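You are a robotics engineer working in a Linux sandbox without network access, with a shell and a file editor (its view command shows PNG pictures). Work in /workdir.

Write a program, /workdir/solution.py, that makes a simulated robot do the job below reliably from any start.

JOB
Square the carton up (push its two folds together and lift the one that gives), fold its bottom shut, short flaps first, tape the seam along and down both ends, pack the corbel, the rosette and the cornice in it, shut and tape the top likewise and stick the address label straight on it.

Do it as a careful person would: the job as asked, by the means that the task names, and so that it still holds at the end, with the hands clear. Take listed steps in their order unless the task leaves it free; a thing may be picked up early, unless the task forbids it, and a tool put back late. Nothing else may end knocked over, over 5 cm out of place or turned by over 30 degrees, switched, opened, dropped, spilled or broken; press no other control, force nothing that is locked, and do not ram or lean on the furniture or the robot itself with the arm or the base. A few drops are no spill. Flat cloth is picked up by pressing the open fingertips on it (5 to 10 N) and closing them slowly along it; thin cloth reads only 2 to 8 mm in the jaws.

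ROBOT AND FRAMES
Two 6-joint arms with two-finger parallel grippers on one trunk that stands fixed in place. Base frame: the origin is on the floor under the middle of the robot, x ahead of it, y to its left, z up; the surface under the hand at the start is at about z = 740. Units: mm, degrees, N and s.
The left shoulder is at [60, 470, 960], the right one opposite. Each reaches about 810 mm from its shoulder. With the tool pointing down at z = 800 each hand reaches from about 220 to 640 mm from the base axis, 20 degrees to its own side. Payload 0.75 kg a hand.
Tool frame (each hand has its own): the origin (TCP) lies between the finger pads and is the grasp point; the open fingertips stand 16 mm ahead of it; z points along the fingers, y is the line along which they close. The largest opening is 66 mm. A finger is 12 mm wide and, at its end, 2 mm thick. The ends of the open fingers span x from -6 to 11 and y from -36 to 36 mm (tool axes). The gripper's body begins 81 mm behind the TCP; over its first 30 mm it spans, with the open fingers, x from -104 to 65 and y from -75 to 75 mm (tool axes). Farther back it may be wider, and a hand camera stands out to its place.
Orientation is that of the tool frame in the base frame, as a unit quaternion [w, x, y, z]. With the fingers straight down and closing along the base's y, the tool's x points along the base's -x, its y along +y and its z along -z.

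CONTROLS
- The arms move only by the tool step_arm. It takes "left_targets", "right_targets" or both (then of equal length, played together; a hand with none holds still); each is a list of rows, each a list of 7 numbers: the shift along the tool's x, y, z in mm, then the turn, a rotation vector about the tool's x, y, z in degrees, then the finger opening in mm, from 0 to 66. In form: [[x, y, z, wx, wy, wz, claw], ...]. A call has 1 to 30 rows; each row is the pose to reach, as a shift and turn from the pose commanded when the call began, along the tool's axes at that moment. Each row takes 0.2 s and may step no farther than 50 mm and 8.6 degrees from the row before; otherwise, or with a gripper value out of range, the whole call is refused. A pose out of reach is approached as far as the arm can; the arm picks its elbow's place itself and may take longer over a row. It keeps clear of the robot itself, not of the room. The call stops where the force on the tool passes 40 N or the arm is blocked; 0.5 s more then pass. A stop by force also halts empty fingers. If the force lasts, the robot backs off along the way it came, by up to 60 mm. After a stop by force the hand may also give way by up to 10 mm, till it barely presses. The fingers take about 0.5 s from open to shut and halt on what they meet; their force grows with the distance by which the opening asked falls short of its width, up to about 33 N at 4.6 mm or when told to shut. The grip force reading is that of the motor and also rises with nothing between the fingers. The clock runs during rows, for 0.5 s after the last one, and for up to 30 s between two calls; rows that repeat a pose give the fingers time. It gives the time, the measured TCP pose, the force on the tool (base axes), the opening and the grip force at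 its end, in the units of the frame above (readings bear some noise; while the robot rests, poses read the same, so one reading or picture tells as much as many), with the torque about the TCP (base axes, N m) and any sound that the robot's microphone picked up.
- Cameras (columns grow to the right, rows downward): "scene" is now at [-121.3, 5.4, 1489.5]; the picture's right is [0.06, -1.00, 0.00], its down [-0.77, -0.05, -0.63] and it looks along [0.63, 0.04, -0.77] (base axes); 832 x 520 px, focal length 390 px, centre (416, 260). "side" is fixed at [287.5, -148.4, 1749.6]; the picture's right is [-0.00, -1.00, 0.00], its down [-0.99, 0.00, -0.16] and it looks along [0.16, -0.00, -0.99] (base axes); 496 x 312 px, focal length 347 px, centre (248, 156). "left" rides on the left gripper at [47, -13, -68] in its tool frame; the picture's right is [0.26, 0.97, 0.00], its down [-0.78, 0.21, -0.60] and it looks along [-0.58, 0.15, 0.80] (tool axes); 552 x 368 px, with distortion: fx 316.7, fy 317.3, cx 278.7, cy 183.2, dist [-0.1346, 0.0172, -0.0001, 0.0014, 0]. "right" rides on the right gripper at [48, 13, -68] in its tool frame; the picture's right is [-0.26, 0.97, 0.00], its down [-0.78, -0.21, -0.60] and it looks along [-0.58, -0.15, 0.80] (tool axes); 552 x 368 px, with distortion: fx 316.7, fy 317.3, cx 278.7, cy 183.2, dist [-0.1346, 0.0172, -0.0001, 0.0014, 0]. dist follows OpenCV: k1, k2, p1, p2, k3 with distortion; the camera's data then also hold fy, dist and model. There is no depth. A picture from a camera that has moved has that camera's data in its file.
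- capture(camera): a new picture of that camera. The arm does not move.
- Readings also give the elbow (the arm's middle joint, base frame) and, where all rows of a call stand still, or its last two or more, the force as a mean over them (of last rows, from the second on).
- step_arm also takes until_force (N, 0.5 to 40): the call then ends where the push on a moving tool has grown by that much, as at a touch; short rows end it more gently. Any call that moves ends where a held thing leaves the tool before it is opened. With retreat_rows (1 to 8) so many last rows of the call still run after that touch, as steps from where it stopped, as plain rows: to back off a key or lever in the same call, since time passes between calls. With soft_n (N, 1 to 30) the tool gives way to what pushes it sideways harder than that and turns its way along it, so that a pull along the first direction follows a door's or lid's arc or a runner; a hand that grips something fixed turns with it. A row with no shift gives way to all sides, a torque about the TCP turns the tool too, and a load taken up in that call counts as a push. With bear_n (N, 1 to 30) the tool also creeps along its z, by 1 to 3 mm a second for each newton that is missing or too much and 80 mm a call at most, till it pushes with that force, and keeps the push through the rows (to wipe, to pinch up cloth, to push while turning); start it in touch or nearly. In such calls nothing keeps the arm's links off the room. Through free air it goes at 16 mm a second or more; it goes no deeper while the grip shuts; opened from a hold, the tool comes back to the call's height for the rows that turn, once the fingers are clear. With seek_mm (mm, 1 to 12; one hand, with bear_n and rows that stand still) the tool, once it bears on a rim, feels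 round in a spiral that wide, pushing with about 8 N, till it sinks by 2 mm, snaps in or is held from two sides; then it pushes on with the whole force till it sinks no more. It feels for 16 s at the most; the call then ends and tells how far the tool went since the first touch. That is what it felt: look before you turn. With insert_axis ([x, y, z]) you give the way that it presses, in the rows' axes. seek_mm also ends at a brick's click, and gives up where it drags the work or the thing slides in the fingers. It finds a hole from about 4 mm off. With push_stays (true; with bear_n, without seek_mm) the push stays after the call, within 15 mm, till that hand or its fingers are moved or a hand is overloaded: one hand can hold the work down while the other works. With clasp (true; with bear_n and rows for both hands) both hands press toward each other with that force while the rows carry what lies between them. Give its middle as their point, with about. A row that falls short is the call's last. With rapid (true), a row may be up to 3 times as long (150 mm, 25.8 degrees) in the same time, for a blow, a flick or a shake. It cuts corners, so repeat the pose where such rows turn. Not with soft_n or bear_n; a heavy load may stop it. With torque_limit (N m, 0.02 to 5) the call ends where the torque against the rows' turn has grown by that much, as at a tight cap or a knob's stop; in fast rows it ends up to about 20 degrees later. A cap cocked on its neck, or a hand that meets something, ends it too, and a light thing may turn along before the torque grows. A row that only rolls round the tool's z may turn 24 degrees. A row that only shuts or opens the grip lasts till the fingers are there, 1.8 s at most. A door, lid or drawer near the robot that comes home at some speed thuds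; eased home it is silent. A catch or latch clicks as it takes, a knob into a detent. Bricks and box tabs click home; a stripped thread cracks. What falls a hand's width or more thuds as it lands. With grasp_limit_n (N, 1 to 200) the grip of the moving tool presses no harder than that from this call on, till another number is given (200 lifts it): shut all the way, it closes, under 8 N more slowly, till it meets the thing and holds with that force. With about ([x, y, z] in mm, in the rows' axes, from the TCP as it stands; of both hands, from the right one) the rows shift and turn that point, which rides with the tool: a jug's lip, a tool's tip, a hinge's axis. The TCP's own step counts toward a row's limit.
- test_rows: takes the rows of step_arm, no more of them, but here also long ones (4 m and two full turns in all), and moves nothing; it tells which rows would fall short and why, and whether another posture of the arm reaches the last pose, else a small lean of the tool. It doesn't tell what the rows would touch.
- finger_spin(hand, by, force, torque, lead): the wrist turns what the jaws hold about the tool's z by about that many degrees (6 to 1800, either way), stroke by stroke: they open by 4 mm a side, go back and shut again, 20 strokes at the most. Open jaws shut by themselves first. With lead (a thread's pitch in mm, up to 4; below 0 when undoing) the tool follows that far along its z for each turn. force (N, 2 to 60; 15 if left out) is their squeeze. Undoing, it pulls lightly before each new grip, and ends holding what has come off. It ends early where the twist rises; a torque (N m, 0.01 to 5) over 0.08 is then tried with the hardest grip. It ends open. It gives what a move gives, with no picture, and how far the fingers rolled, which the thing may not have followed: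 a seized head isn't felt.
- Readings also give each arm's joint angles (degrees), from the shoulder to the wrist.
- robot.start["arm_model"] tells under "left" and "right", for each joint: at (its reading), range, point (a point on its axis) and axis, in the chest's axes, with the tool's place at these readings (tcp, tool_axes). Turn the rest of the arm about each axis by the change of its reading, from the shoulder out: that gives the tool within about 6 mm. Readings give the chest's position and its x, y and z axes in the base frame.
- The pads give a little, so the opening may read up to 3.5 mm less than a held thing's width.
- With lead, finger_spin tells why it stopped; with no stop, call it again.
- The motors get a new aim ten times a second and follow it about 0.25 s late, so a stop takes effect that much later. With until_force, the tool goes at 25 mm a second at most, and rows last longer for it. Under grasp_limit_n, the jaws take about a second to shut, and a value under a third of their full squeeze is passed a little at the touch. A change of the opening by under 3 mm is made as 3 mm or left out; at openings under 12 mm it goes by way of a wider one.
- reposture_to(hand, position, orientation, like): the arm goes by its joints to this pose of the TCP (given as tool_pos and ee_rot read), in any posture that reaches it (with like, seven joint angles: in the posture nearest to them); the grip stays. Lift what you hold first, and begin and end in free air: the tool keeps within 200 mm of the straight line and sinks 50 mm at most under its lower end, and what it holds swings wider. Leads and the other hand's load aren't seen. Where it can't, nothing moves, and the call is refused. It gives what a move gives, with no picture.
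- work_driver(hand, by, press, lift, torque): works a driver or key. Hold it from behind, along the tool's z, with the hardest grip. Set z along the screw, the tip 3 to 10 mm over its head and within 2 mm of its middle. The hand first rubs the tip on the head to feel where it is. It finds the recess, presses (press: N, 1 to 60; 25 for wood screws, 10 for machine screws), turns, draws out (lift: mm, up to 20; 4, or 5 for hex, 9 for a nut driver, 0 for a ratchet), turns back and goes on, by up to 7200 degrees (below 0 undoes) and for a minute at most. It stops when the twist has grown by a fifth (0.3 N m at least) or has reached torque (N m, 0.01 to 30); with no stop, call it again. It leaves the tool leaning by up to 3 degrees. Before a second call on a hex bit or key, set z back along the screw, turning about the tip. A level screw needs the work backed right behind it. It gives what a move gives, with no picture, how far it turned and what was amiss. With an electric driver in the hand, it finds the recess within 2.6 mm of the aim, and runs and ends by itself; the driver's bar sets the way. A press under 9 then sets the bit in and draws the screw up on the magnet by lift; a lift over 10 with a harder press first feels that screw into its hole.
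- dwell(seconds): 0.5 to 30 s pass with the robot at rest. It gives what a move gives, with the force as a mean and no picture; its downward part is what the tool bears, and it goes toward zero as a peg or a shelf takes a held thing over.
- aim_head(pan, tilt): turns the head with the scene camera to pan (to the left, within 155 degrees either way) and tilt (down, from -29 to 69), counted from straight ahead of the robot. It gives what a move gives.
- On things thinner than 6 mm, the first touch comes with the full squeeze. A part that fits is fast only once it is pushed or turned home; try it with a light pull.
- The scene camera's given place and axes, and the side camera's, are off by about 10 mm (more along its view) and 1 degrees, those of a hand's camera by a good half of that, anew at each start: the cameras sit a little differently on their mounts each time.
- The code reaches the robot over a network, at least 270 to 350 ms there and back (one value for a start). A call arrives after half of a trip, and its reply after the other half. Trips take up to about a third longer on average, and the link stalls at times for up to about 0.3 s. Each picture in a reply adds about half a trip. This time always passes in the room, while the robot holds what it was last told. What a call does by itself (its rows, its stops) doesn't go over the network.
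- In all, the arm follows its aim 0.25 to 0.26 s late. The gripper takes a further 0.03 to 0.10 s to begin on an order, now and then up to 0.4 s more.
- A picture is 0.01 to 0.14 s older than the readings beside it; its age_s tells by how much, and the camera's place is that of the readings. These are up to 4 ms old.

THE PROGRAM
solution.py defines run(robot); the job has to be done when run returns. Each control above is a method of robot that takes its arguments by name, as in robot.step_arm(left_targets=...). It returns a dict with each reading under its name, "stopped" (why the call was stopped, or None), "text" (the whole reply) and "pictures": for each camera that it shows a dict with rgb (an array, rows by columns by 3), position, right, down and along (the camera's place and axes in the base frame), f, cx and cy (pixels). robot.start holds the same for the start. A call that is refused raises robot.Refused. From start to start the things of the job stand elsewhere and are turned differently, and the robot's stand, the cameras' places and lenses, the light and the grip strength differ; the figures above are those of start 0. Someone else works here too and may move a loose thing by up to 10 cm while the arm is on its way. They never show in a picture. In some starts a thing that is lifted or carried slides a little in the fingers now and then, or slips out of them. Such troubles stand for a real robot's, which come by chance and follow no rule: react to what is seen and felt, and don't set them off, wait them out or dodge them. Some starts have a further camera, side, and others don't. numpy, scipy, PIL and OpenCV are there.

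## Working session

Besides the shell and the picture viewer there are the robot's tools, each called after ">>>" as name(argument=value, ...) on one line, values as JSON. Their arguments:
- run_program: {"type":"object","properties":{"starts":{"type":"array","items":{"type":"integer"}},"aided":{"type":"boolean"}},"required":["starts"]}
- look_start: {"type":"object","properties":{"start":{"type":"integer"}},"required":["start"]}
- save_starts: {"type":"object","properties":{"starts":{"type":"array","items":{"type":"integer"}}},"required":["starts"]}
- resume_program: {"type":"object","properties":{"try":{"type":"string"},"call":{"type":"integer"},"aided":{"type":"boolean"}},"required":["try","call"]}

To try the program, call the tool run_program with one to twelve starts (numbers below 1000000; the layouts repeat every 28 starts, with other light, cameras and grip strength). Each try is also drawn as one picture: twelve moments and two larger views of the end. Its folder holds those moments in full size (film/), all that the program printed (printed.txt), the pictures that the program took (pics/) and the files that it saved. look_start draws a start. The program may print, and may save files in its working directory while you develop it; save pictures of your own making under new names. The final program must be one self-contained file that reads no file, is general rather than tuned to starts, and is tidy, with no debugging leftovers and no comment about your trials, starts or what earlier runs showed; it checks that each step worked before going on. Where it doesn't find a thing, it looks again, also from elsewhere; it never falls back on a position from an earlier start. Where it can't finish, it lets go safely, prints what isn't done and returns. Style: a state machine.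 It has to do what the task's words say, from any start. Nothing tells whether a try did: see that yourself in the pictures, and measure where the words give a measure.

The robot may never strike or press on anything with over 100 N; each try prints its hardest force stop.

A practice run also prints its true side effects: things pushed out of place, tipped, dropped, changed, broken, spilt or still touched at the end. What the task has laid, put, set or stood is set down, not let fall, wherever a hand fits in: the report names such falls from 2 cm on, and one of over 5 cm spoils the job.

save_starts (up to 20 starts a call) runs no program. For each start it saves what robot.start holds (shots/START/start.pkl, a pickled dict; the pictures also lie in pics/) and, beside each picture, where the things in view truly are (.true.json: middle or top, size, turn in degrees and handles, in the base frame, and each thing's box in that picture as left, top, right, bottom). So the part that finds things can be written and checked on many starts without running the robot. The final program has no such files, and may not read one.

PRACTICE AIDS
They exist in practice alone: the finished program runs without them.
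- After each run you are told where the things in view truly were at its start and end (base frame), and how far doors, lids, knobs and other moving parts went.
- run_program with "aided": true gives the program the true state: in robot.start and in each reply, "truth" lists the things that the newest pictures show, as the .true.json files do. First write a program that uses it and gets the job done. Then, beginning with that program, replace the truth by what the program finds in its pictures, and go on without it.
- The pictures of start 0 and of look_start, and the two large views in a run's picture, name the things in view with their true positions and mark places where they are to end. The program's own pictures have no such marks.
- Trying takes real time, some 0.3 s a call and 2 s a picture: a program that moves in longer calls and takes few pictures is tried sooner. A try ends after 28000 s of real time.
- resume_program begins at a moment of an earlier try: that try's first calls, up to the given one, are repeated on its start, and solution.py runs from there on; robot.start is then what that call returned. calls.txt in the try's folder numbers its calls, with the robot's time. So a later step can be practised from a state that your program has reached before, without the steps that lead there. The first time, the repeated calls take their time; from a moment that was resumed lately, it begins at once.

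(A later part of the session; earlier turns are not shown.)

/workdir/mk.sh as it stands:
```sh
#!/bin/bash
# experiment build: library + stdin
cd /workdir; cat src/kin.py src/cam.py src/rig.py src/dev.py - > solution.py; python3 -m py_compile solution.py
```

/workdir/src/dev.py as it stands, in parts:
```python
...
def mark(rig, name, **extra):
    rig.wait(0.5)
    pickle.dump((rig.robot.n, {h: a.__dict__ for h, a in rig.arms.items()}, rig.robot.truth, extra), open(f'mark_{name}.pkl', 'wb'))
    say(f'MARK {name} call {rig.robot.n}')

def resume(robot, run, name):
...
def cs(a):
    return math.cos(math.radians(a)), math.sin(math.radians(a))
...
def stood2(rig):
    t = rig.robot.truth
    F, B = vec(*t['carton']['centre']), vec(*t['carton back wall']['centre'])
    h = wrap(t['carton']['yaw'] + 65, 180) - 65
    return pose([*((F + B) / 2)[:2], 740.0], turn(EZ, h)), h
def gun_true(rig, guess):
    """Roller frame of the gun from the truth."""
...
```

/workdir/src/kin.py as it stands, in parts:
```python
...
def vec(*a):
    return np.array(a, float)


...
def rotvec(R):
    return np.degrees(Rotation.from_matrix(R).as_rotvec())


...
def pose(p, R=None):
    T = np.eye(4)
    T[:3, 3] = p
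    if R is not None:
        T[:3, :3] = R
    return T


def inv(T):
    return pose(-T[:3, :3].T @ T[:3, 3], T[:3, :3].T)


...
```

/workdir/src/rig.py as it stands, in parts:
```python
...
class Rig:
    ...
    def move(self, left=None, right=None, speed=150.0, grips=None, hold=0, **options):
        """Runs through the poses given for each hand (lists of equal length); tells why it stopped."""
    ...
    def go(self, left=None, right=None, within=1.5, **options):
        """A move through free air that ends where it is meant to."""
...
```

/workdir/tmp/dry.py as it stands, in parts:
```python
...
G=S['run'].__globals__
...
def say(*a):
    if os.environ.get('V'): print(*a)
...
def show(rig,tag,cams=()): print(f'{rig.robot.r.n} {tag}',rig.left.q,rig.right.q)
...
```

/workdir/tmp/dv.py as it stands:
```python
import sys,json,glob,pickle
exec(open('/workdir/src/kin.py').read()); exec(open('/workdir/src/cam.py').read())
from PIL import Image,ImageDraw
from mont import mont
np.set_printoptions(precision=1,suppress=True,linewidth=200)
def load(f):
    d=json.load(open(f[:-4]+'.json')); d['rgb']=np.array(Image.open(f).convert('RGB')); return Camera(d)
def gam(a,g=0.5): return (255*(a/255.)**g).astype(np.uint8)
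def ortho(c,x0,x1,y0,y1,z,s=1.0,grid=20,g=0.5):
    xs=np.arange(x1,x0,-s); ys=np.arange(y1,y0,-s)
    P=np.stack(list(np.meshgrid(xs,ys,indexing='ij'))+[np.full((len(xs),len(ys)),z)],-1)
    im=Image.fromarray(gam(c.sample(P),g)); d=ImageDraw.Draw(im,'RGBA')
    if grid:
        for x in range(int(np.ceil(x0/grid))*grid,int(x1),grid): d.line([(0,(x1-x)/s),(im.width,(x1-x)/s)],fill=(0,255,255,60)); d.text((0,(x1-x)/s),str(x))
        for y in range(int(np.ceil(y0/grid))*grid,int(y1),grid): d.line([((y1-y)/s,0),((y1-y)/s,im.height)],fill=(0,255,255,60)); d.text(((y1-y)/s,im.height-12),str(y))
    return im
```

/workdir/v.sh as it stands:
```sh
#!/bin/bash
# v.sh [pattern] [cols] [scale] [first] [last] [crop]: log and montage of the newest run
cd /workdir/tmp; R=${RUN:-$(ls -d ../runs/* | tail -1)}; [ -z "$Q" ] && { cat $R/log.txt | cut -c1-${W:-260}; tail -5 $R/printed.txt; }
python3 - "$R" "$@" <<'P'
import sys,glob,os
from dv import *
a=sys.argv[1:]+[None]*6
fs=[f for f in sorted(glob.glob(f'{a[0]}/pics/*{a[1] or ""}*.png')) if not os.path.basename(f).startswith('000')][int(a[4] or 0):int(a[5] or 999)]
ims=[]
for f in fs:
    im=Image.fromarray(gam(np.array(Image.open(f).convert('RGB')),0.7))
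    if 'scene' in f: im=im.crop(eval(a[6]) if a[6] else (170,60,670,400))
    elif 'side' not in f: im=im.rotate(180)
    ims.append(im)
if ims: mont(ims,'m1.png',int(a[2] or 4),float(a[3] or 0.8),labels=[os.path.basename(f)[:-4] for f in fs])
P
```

View /workdir/tmp/m1.png

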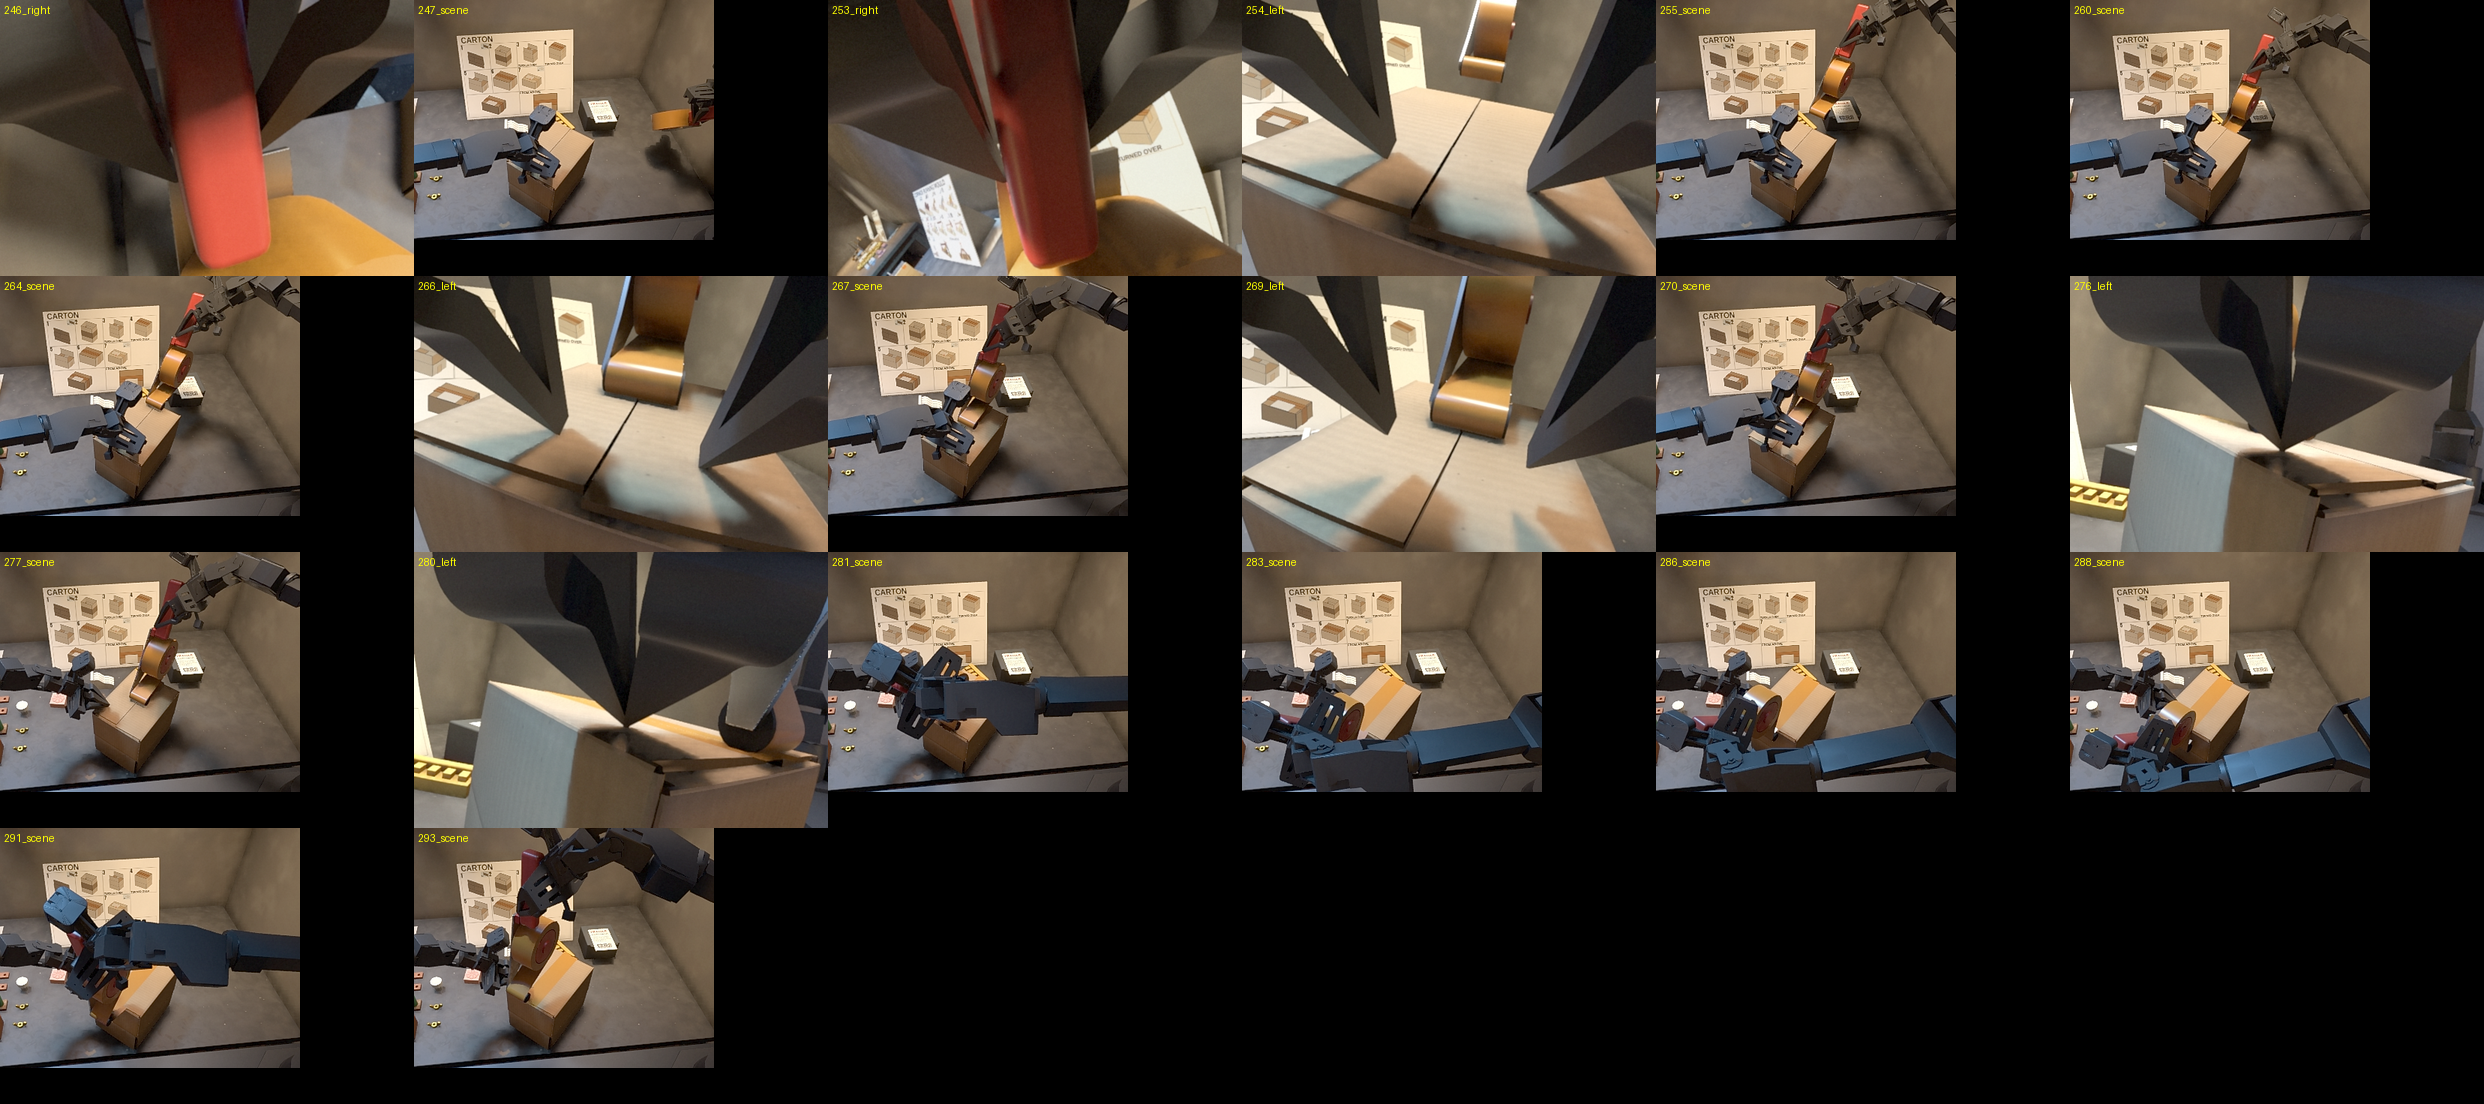

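```bash
cd /workdir && cp tmp/run.py tmp/run039.py
cat > tmp/run.py <<'E'
def run(robot):
    rig,x=resume(robot,'039','side'); L,R=rig.left,rig.right
    dry=type(robot).__name__=='Fake'; K,h=stood2(rig); G=[x['G']]; Z=175; say(K[:3,3],h)
    def kv(*a): return K[:3,:3]@vec(*a)
    def gun(take=False):
        if dry: return
        Gw,e=gun_true(rig,R.at@inv(G[0])); g=inv(Gw)@R.at; k=inv(K)@Gw
        say('   roller',k[:3,3],'read',(inv(K)@R.at@inv(G[0]))[:3,3],'psi',round(math.degrees(math.atan2(k[0,0],-k[2,0]))),'axis',k[:3,2].round(2).tolist(),'slip',rotvec(G[0][:3,:3].T@g[:3,:3]),'op',R.opening,'M',(K[:3,:3].T@R.moment).round(2).tolist())
    def gp(s,z,psi,n=0):
        c,sn=cs(psi); a=vec(sn,0,-c); b=vec(c,0,sn)
        return K@pose(vec(s,n,z),np.c_[a,b,np.cross(a,b)])@G[0]
    rig.move(right=gp(-90,Z+13,35),speed=50); show(rig,'top',('scene',)); gun()
    rig.move(right=gp(-135,Z+13,44),speed=40); show(rig,'off',('scene',)); gun()
    R.push=kv(0,0,0); rig.move(right=gp(-130,Z-10,54),speed=60); show(rig,'by',('scene',)); gun()
    for F in (3,5,7):
        R.push=kv(F,0,0); rig.move(right=gp(-121,Z-10,54),speed=60,hold=1); show(rig,'wall',('left','scene',)); gun()
    rig.move(right=gp(-121,Z-60,54),speed=40); show(rig,'down',('left','scene',)); gun()
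    R.push=kv(0,0,0); rig.move(right=gp(-135,Z-60,45),speed=60); rig.move(right=gp(-170,Z+10,20),speed=60); show(rig,'up',('scene',)); gun()
    rig.move(right=gp(-140,Z+110,0),speed=60); show(rig,'cut',('scene',)); gun()
    rig.go(right=gp(100,Z+110,-20)); show(rig,'away',('scene',)); gun()
    mark(rig,'taped',K=K,h=h,G=G[0],T=x['T'])
E
./mk.sh < tmp/run.py && python3 tmp/dry.py 039 side | grep -v '^[0-9]'
```

```text
time 29
```

>>> resume_program(try="runs/039_start15", call=237, aided=true)

```text
start 15: the program ran to its end; ended at 429 s after 28 calls; force stops 0; side effects: sample carton front bottom is still touched; carton taper is still touched; picture: runs/040_start15/film.png
truly, at the start (base frame, mm): corbel middle [631.0, -51.0, 765.0], turned -94.0 degrees; carton inside top [398.0, -140.0, 818.0], turned -90.0 degrees; rosette middle [560.0, 111.0, 751.0], turned -10.0 degrees; cornice middle [644.0, -221.0, 757.0], turned -154.0 degrees; address label middle [635.0, -365.0, 815.0], turned -90.0 degrees; mould stock middle [485.0, 760.0, 811.0], turned -90.0 degrees; mould slipper middle [405.0, 560.0, 800.0], turned -90.0 degrees; zinc cornice profile middle [485.0, 820.0, 794.0], turned -90.0 degrees; carton back bottom flap middle [354.0, -290.0, 751.0], turned to 0.0 degrees (shut 90.0, open 0.0); carton back wall middle [440.0, -290.0, 751.0], turned to 178.0 degrees (shut 90.0, open 0.0); packing piece middle [420.0, 880.0, 805.0], turned -90.0 degrees; carton back top flap middle [526.0, -290.0, 751.0], turned to 0.0 degrees (shut 90.0, open 0.0); red tape gun middle [449.0, -521.0, 769.0], turned 2.0 degrees; carton front bottom flap middle [354.0, -140.0, 742.0], turned to 0.0 degrees (shut 90.0, open 0.0); red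 pillar middle [455.0, 360.0, 784.0], turned -90.0 degrees; carton left bottom flap middle [358.0, -110.0, 748.0], turned to 0.0 degrees (shut 90.0, open 0.0)
truly, at the end (base frame, mm): carton middle [433.0, -74.0, 864.0], turned 138.0 degrees; corbel middle [631.0, -51.0, 765.0], turned -94.0 degrees; carton inside top [382.0, -131.0, 906.0], turned 138.0 degrees; rosette middle [560.0, 111.0, 751.0], turned -10.0 degrees; cornice middle [644.0, -221.0, 757.0], turned -154.0 degrees; address label middle [635.0, -365.0, 815.0], turned -90.0 degrees; carton right bottom flap middle [327.0, -85.0, 907.0], turned to 91.2 degrees (shut 90.0, open 0.0); carton front bottom flap middle [408.0, -103.0, 912.0], turned to 90.4 degrees (shut 90.0, open 0.0); red tape gun middle [523.0, -259.0, 1137.0], turned 137.0 degrees; carton right wall middle [300.0, -58.0, 864.0], turned to 87.5 degrees (shut 90.0, open 0.0); carton back bottom flap middle [352.0, -156.0, 912.0], turned to 90.1 degrees (shut 90.0, open 0.0); carton left bottom flap middle [432.0, -174.0, 906.0], turned to 93.7 degrees (shut 90.0, open 0.0); carton back wall middle [326.0, -185.0, 864.0], turned to 92.5 degrees (shut 90.0, open 0.0); carton right top flap middle [300.0, -58.0, 781.0], turned to -0.0 degrees (shut 90.0, open 0.0); carton front top flap middle [433.0, -74.0, 777.0], turned to -1.3 degrees (shut 90.0, open 0.0); carton back top flap middle [327.0, -184.0, 778.0], turned to 2.1 degrees (shut 90.0, open 0.0)
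truly, parts that move: carton back bottom flap turns from 90 (shut) to 0 (open) degrees: 0 at the start, -1.5 to 90.5 on the way, 90.1 at the end; carton back wall turns from 90 (shut) to 0 (open) degrees: 178 at the start, 91.5 to 178 on the way, 92.5 at the end; carton back top flap turns from 90 (shut) to 0 (open) degrees: 0 at the start, -0.8 to 3.8 on the way, 2.1 at the end; carton front bottom flap turns from 90 (shut) to 0 (open) degrees: 0 at the start, -1.4 to 90.6 on the way, 90.4 at the end; carton left bottom flap turns from 90 (shut) to 0 (open) degrees: 0 at the start, 0 to 96.8 on the way, 93.7 at the end; carton right bottom flap turns from 90 (shut) to 0 (open) degrees: 96.6 at the start, 90.3 to 96.6 on the way, 91.2 at the end; carton right wall turns from 90 (shut) to 0 (open) degrees: 87.4 at the start, 87.4 to 88.5 on the way, 87.5 at the end; carton left wall turns from 90 (shut) to 0 (open) degrees: 87.4 at the start, 87.4 to 88.5 on the way, 87.5 at the end
```

```bash
cd /workdir && W=230 ./v.sh "" 5 0.7 2 40 "(270,100,670,400)" | sed 's/ c\[.*| l/ | l/'
```

```text
[ 379.5 -129.5  740. ] -42.0
    238 heard: rip, rip, rip, rip
#239 top: | l e[-2 -2  5] F[-3  4 32] r e[ -6  -1 -10] F[ 2 -9 -1]
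   roller [-85.7 -11.  187. ] read [-96.   -9.9 177.2] psi 38 axis [-0.04, -1.0, 0.02] slip [-4.6 -0.9  0.6] op 22.6 M [0.1, -0.25, 0.24]
#241 off: | l e[-2 -2  5] F[-2  3 32] r e[-12   1 -20] F[  1 -13  -8]
   roller [-160.4  -12.   163.4] read [-154.   -13.9  162.3] psi 39 axis [-0.02, -1.0, 0.02] slip [ 1.1  0.5 -1.8] op 21.6 M [0.06, 0.51, 0.2]
#243 by: | l e[-2 -2  5] F[-2  3 31] r e[-3 -2  1] F[  2 -14  -5]
   roller [-141.1    0.8  162.2] read [-135.8   -2.1  161.1] psi 50 axis [-0.01, -1.0, -0.03] slip [ 0.5  0.6 -2. ] op 21.6 M [-0.04, 0.52, 0.2]
#246 wall: | l e[-2 -2  5] F[-2  3 32] r e[ 6 -5 -4] F[-2 17 -5]
   roller [-121.7   -0.3  159.1] read [-114.9   -3.   159.9] psi 51 axis [-0.03, -1.0, -0.02] slip [ 1.5  0.5 -2. ] op 21.6 M [-0.1, 0.52, -0.21]
#249 wall: | l e[-2 -2  5] F[-2  2 31] r e[ 7 -5 -3] F[-5 18 -4]
   roller [-121.7   -0.   158.7] read [-113.6   -2.1  161.5] psi 51 axis [-0.05, -1.0, -0.03] slip [ 1.1  0.2 -3.2] op 21.8 M [-0.15, 0.86, -0.1]
    250 heard: rip
#252 wall: | l e[-2 -2  5] F[-2  1 31] r e[ 8 -8 -2] F[-4 20 -5]
   roller [-120.5   -0.8  159.1] read [-110.1   -2.6  163.6] psi 50 axis [-0.05, -1.0, -0.03] slip [ 1.9 -0.  -3.8] op 22.1 M [-0.13, 0.91, -0.15]
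#255 down: | l e[-2 -2  5] F[-2  2 30] r e[ 9 -8  1] F[-4  2  1]
   roller [-120.5    0.9  110.7] read [-108.3   -2.7  116.5] psi 50 axis [-0.03, -1.0, -0.04] slip [ 2.7  0.7 -3.5] op 22.1 M [-0.12, 0.76, -0.3]
#258 up: | l e[-2 -3  5] F[-2  1 31] r e[-4  0 -1] F[ 0  8 -6]
   roller [-186.2    1.1  185.3] read [-175.4   -1.9  184.1] psi 16 axis [0.01, -1.0, -0.02] slip [ 2.8  1.  -2. ] op 21.8 M [-0.07, -0.04, -0.17]
    259 heard: snap
#260 cut: | l e[-2 -3  5] F[ 0  1 31] r e[-2  0  3] F[ 3  3 -6]
   roller [-149.7    9.7  291.4] read [-143.    -0.2  287.9] psi -3 axis [-0.09, -1.0, -0.03] slip [-1.5  1.9 -5.5] op 21.6 M [0.32, 0.1, 0.02]
#264 away: | l e[-2 -3  5] F[ 0  1 31] r e[ 0  0 -1] F[15  2  5]
   roller [ 95.8   1.  284.4] read [ 99.7  -0.9 284.3] psi -21 axis [-0.01, -1.0, -0.0] slip [ 0.7  0.6 -1.1] op 21.6 M [-0.05, 0.1, 0.17]
MARK taped call 265
```

View /workdir/tmp/m1.png

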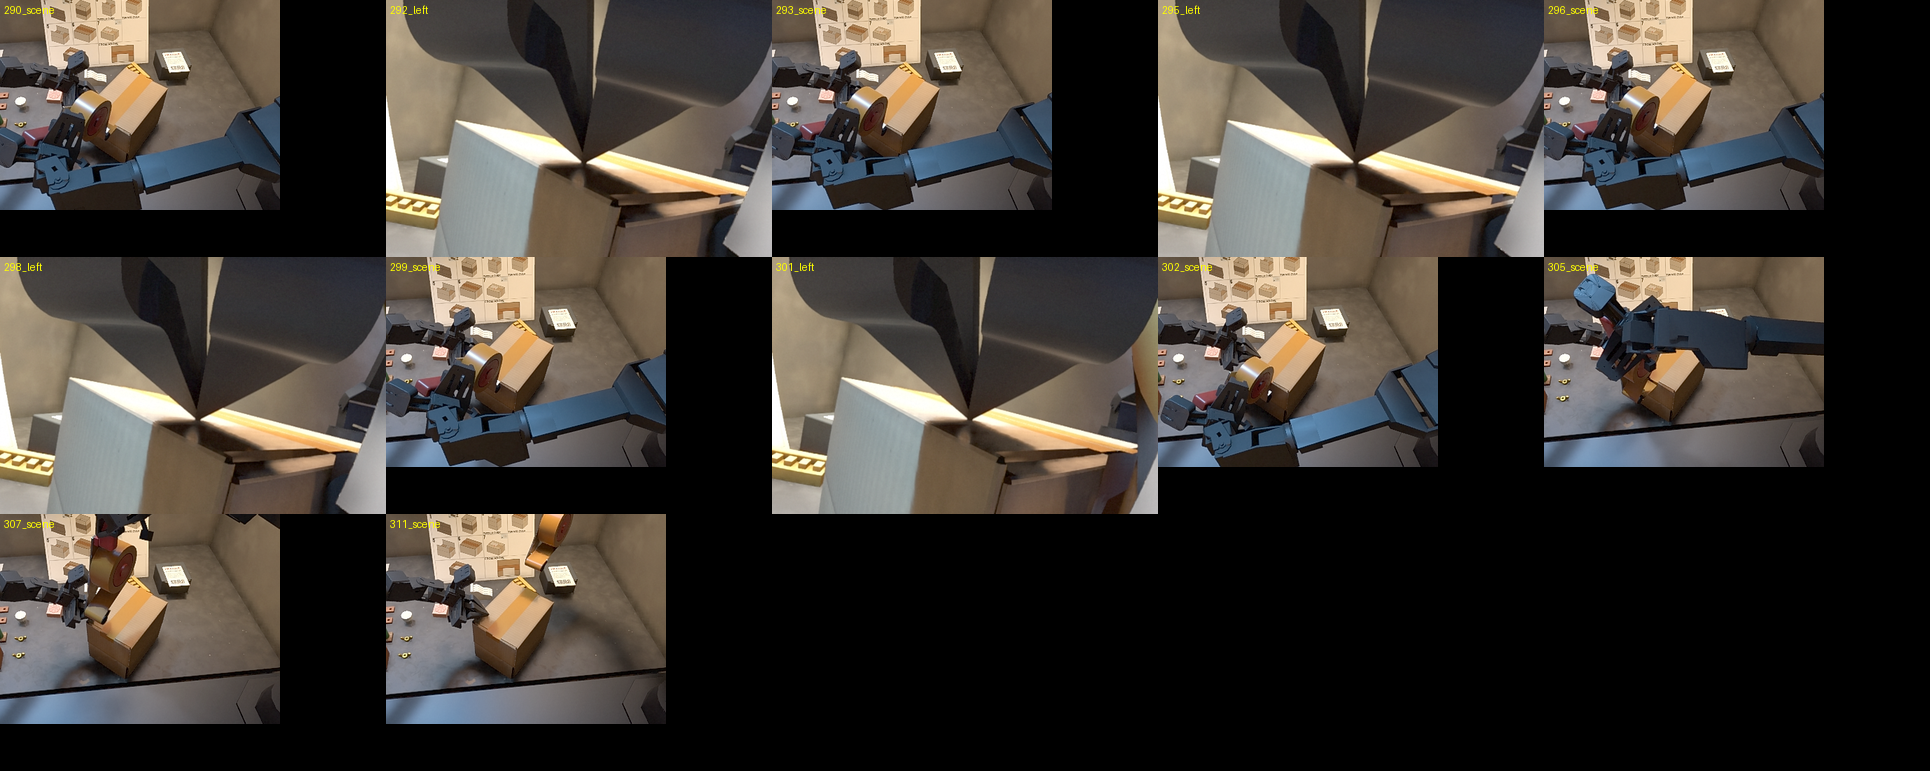

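```bash
cd /workdir && wc -l src/*.py tmp/*.py && cat mk.sh v.sh
```

```text
   36 src/cam.py
  108 src/dev.py
  146 src/kin.py
  224 src/rig.py
   20 tmp/c1.py
   67 tmp/dry.py
   16 tmp/dv.py
   13 tmp/g1.py
   14 tmp/g2.py
   11 tmp/g3.py
   45 tmp/geo.py
    5 tmp/hd.py
    6 tmp/jl.py
   18 tmp/kp.py
   19 tmp/kp2.py
   13 tmp/mont.py
   21 tmp/run.py
   51 tmp/run033.py
   70 tmp/run039.py
   11 tmp/summ.py
    3 tmp/t.py
    8 tmp/t1.py
   28 tmp/t2.py
  953 total
#!/bin/bash
# experiment build: library + stdin
cd /workdir; cat src/kin.py src/cam.py src/rig.py src/dev.py - > solution.py; python3 -m py_compile solution.py
#!/bin/bash
# v.sh [pattern] [cols] [scale] [first] [last] [crop]: log and montage of the newest run
cd /workdir/tmp; R=${RUN:-$(ls -d ../runs/* | tail -1)}; [ -z "$Q" ] && { cat $R/log.txt | cut -c1-${W:-260}; tail -5 $R/printed.txt; }
python3 - "$R" "$@" <<'P'
import sys,glob,os
from dv import *
a=sys.argv[1:]+[None]*6
fs=[f for f in sorted(glob.glob(f'{a[0]}/pics/*{a[1] or ""}*.png')) if not os.path.basename(f).startswith('000')][int(a[4] or 0):int(a[5] or 999)]
ims=[]
for f in fs:
    im=Image.fromarray(gam(np.array(Image.open(f).convert('RGB')),0.7))
    if 'scene' in f: im=im.crop(eval(a[6]) if a[6] else (170,60,670,400))
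    elif 'side' not in f: im=im.rotate(180)
    ims.append(im)
if ims: mont(ims,'m1.png',int(a[2] or 4),float(a[3] or 0.8),labels=[os.path.basename(f)[:-4] for f in fs])
P
```

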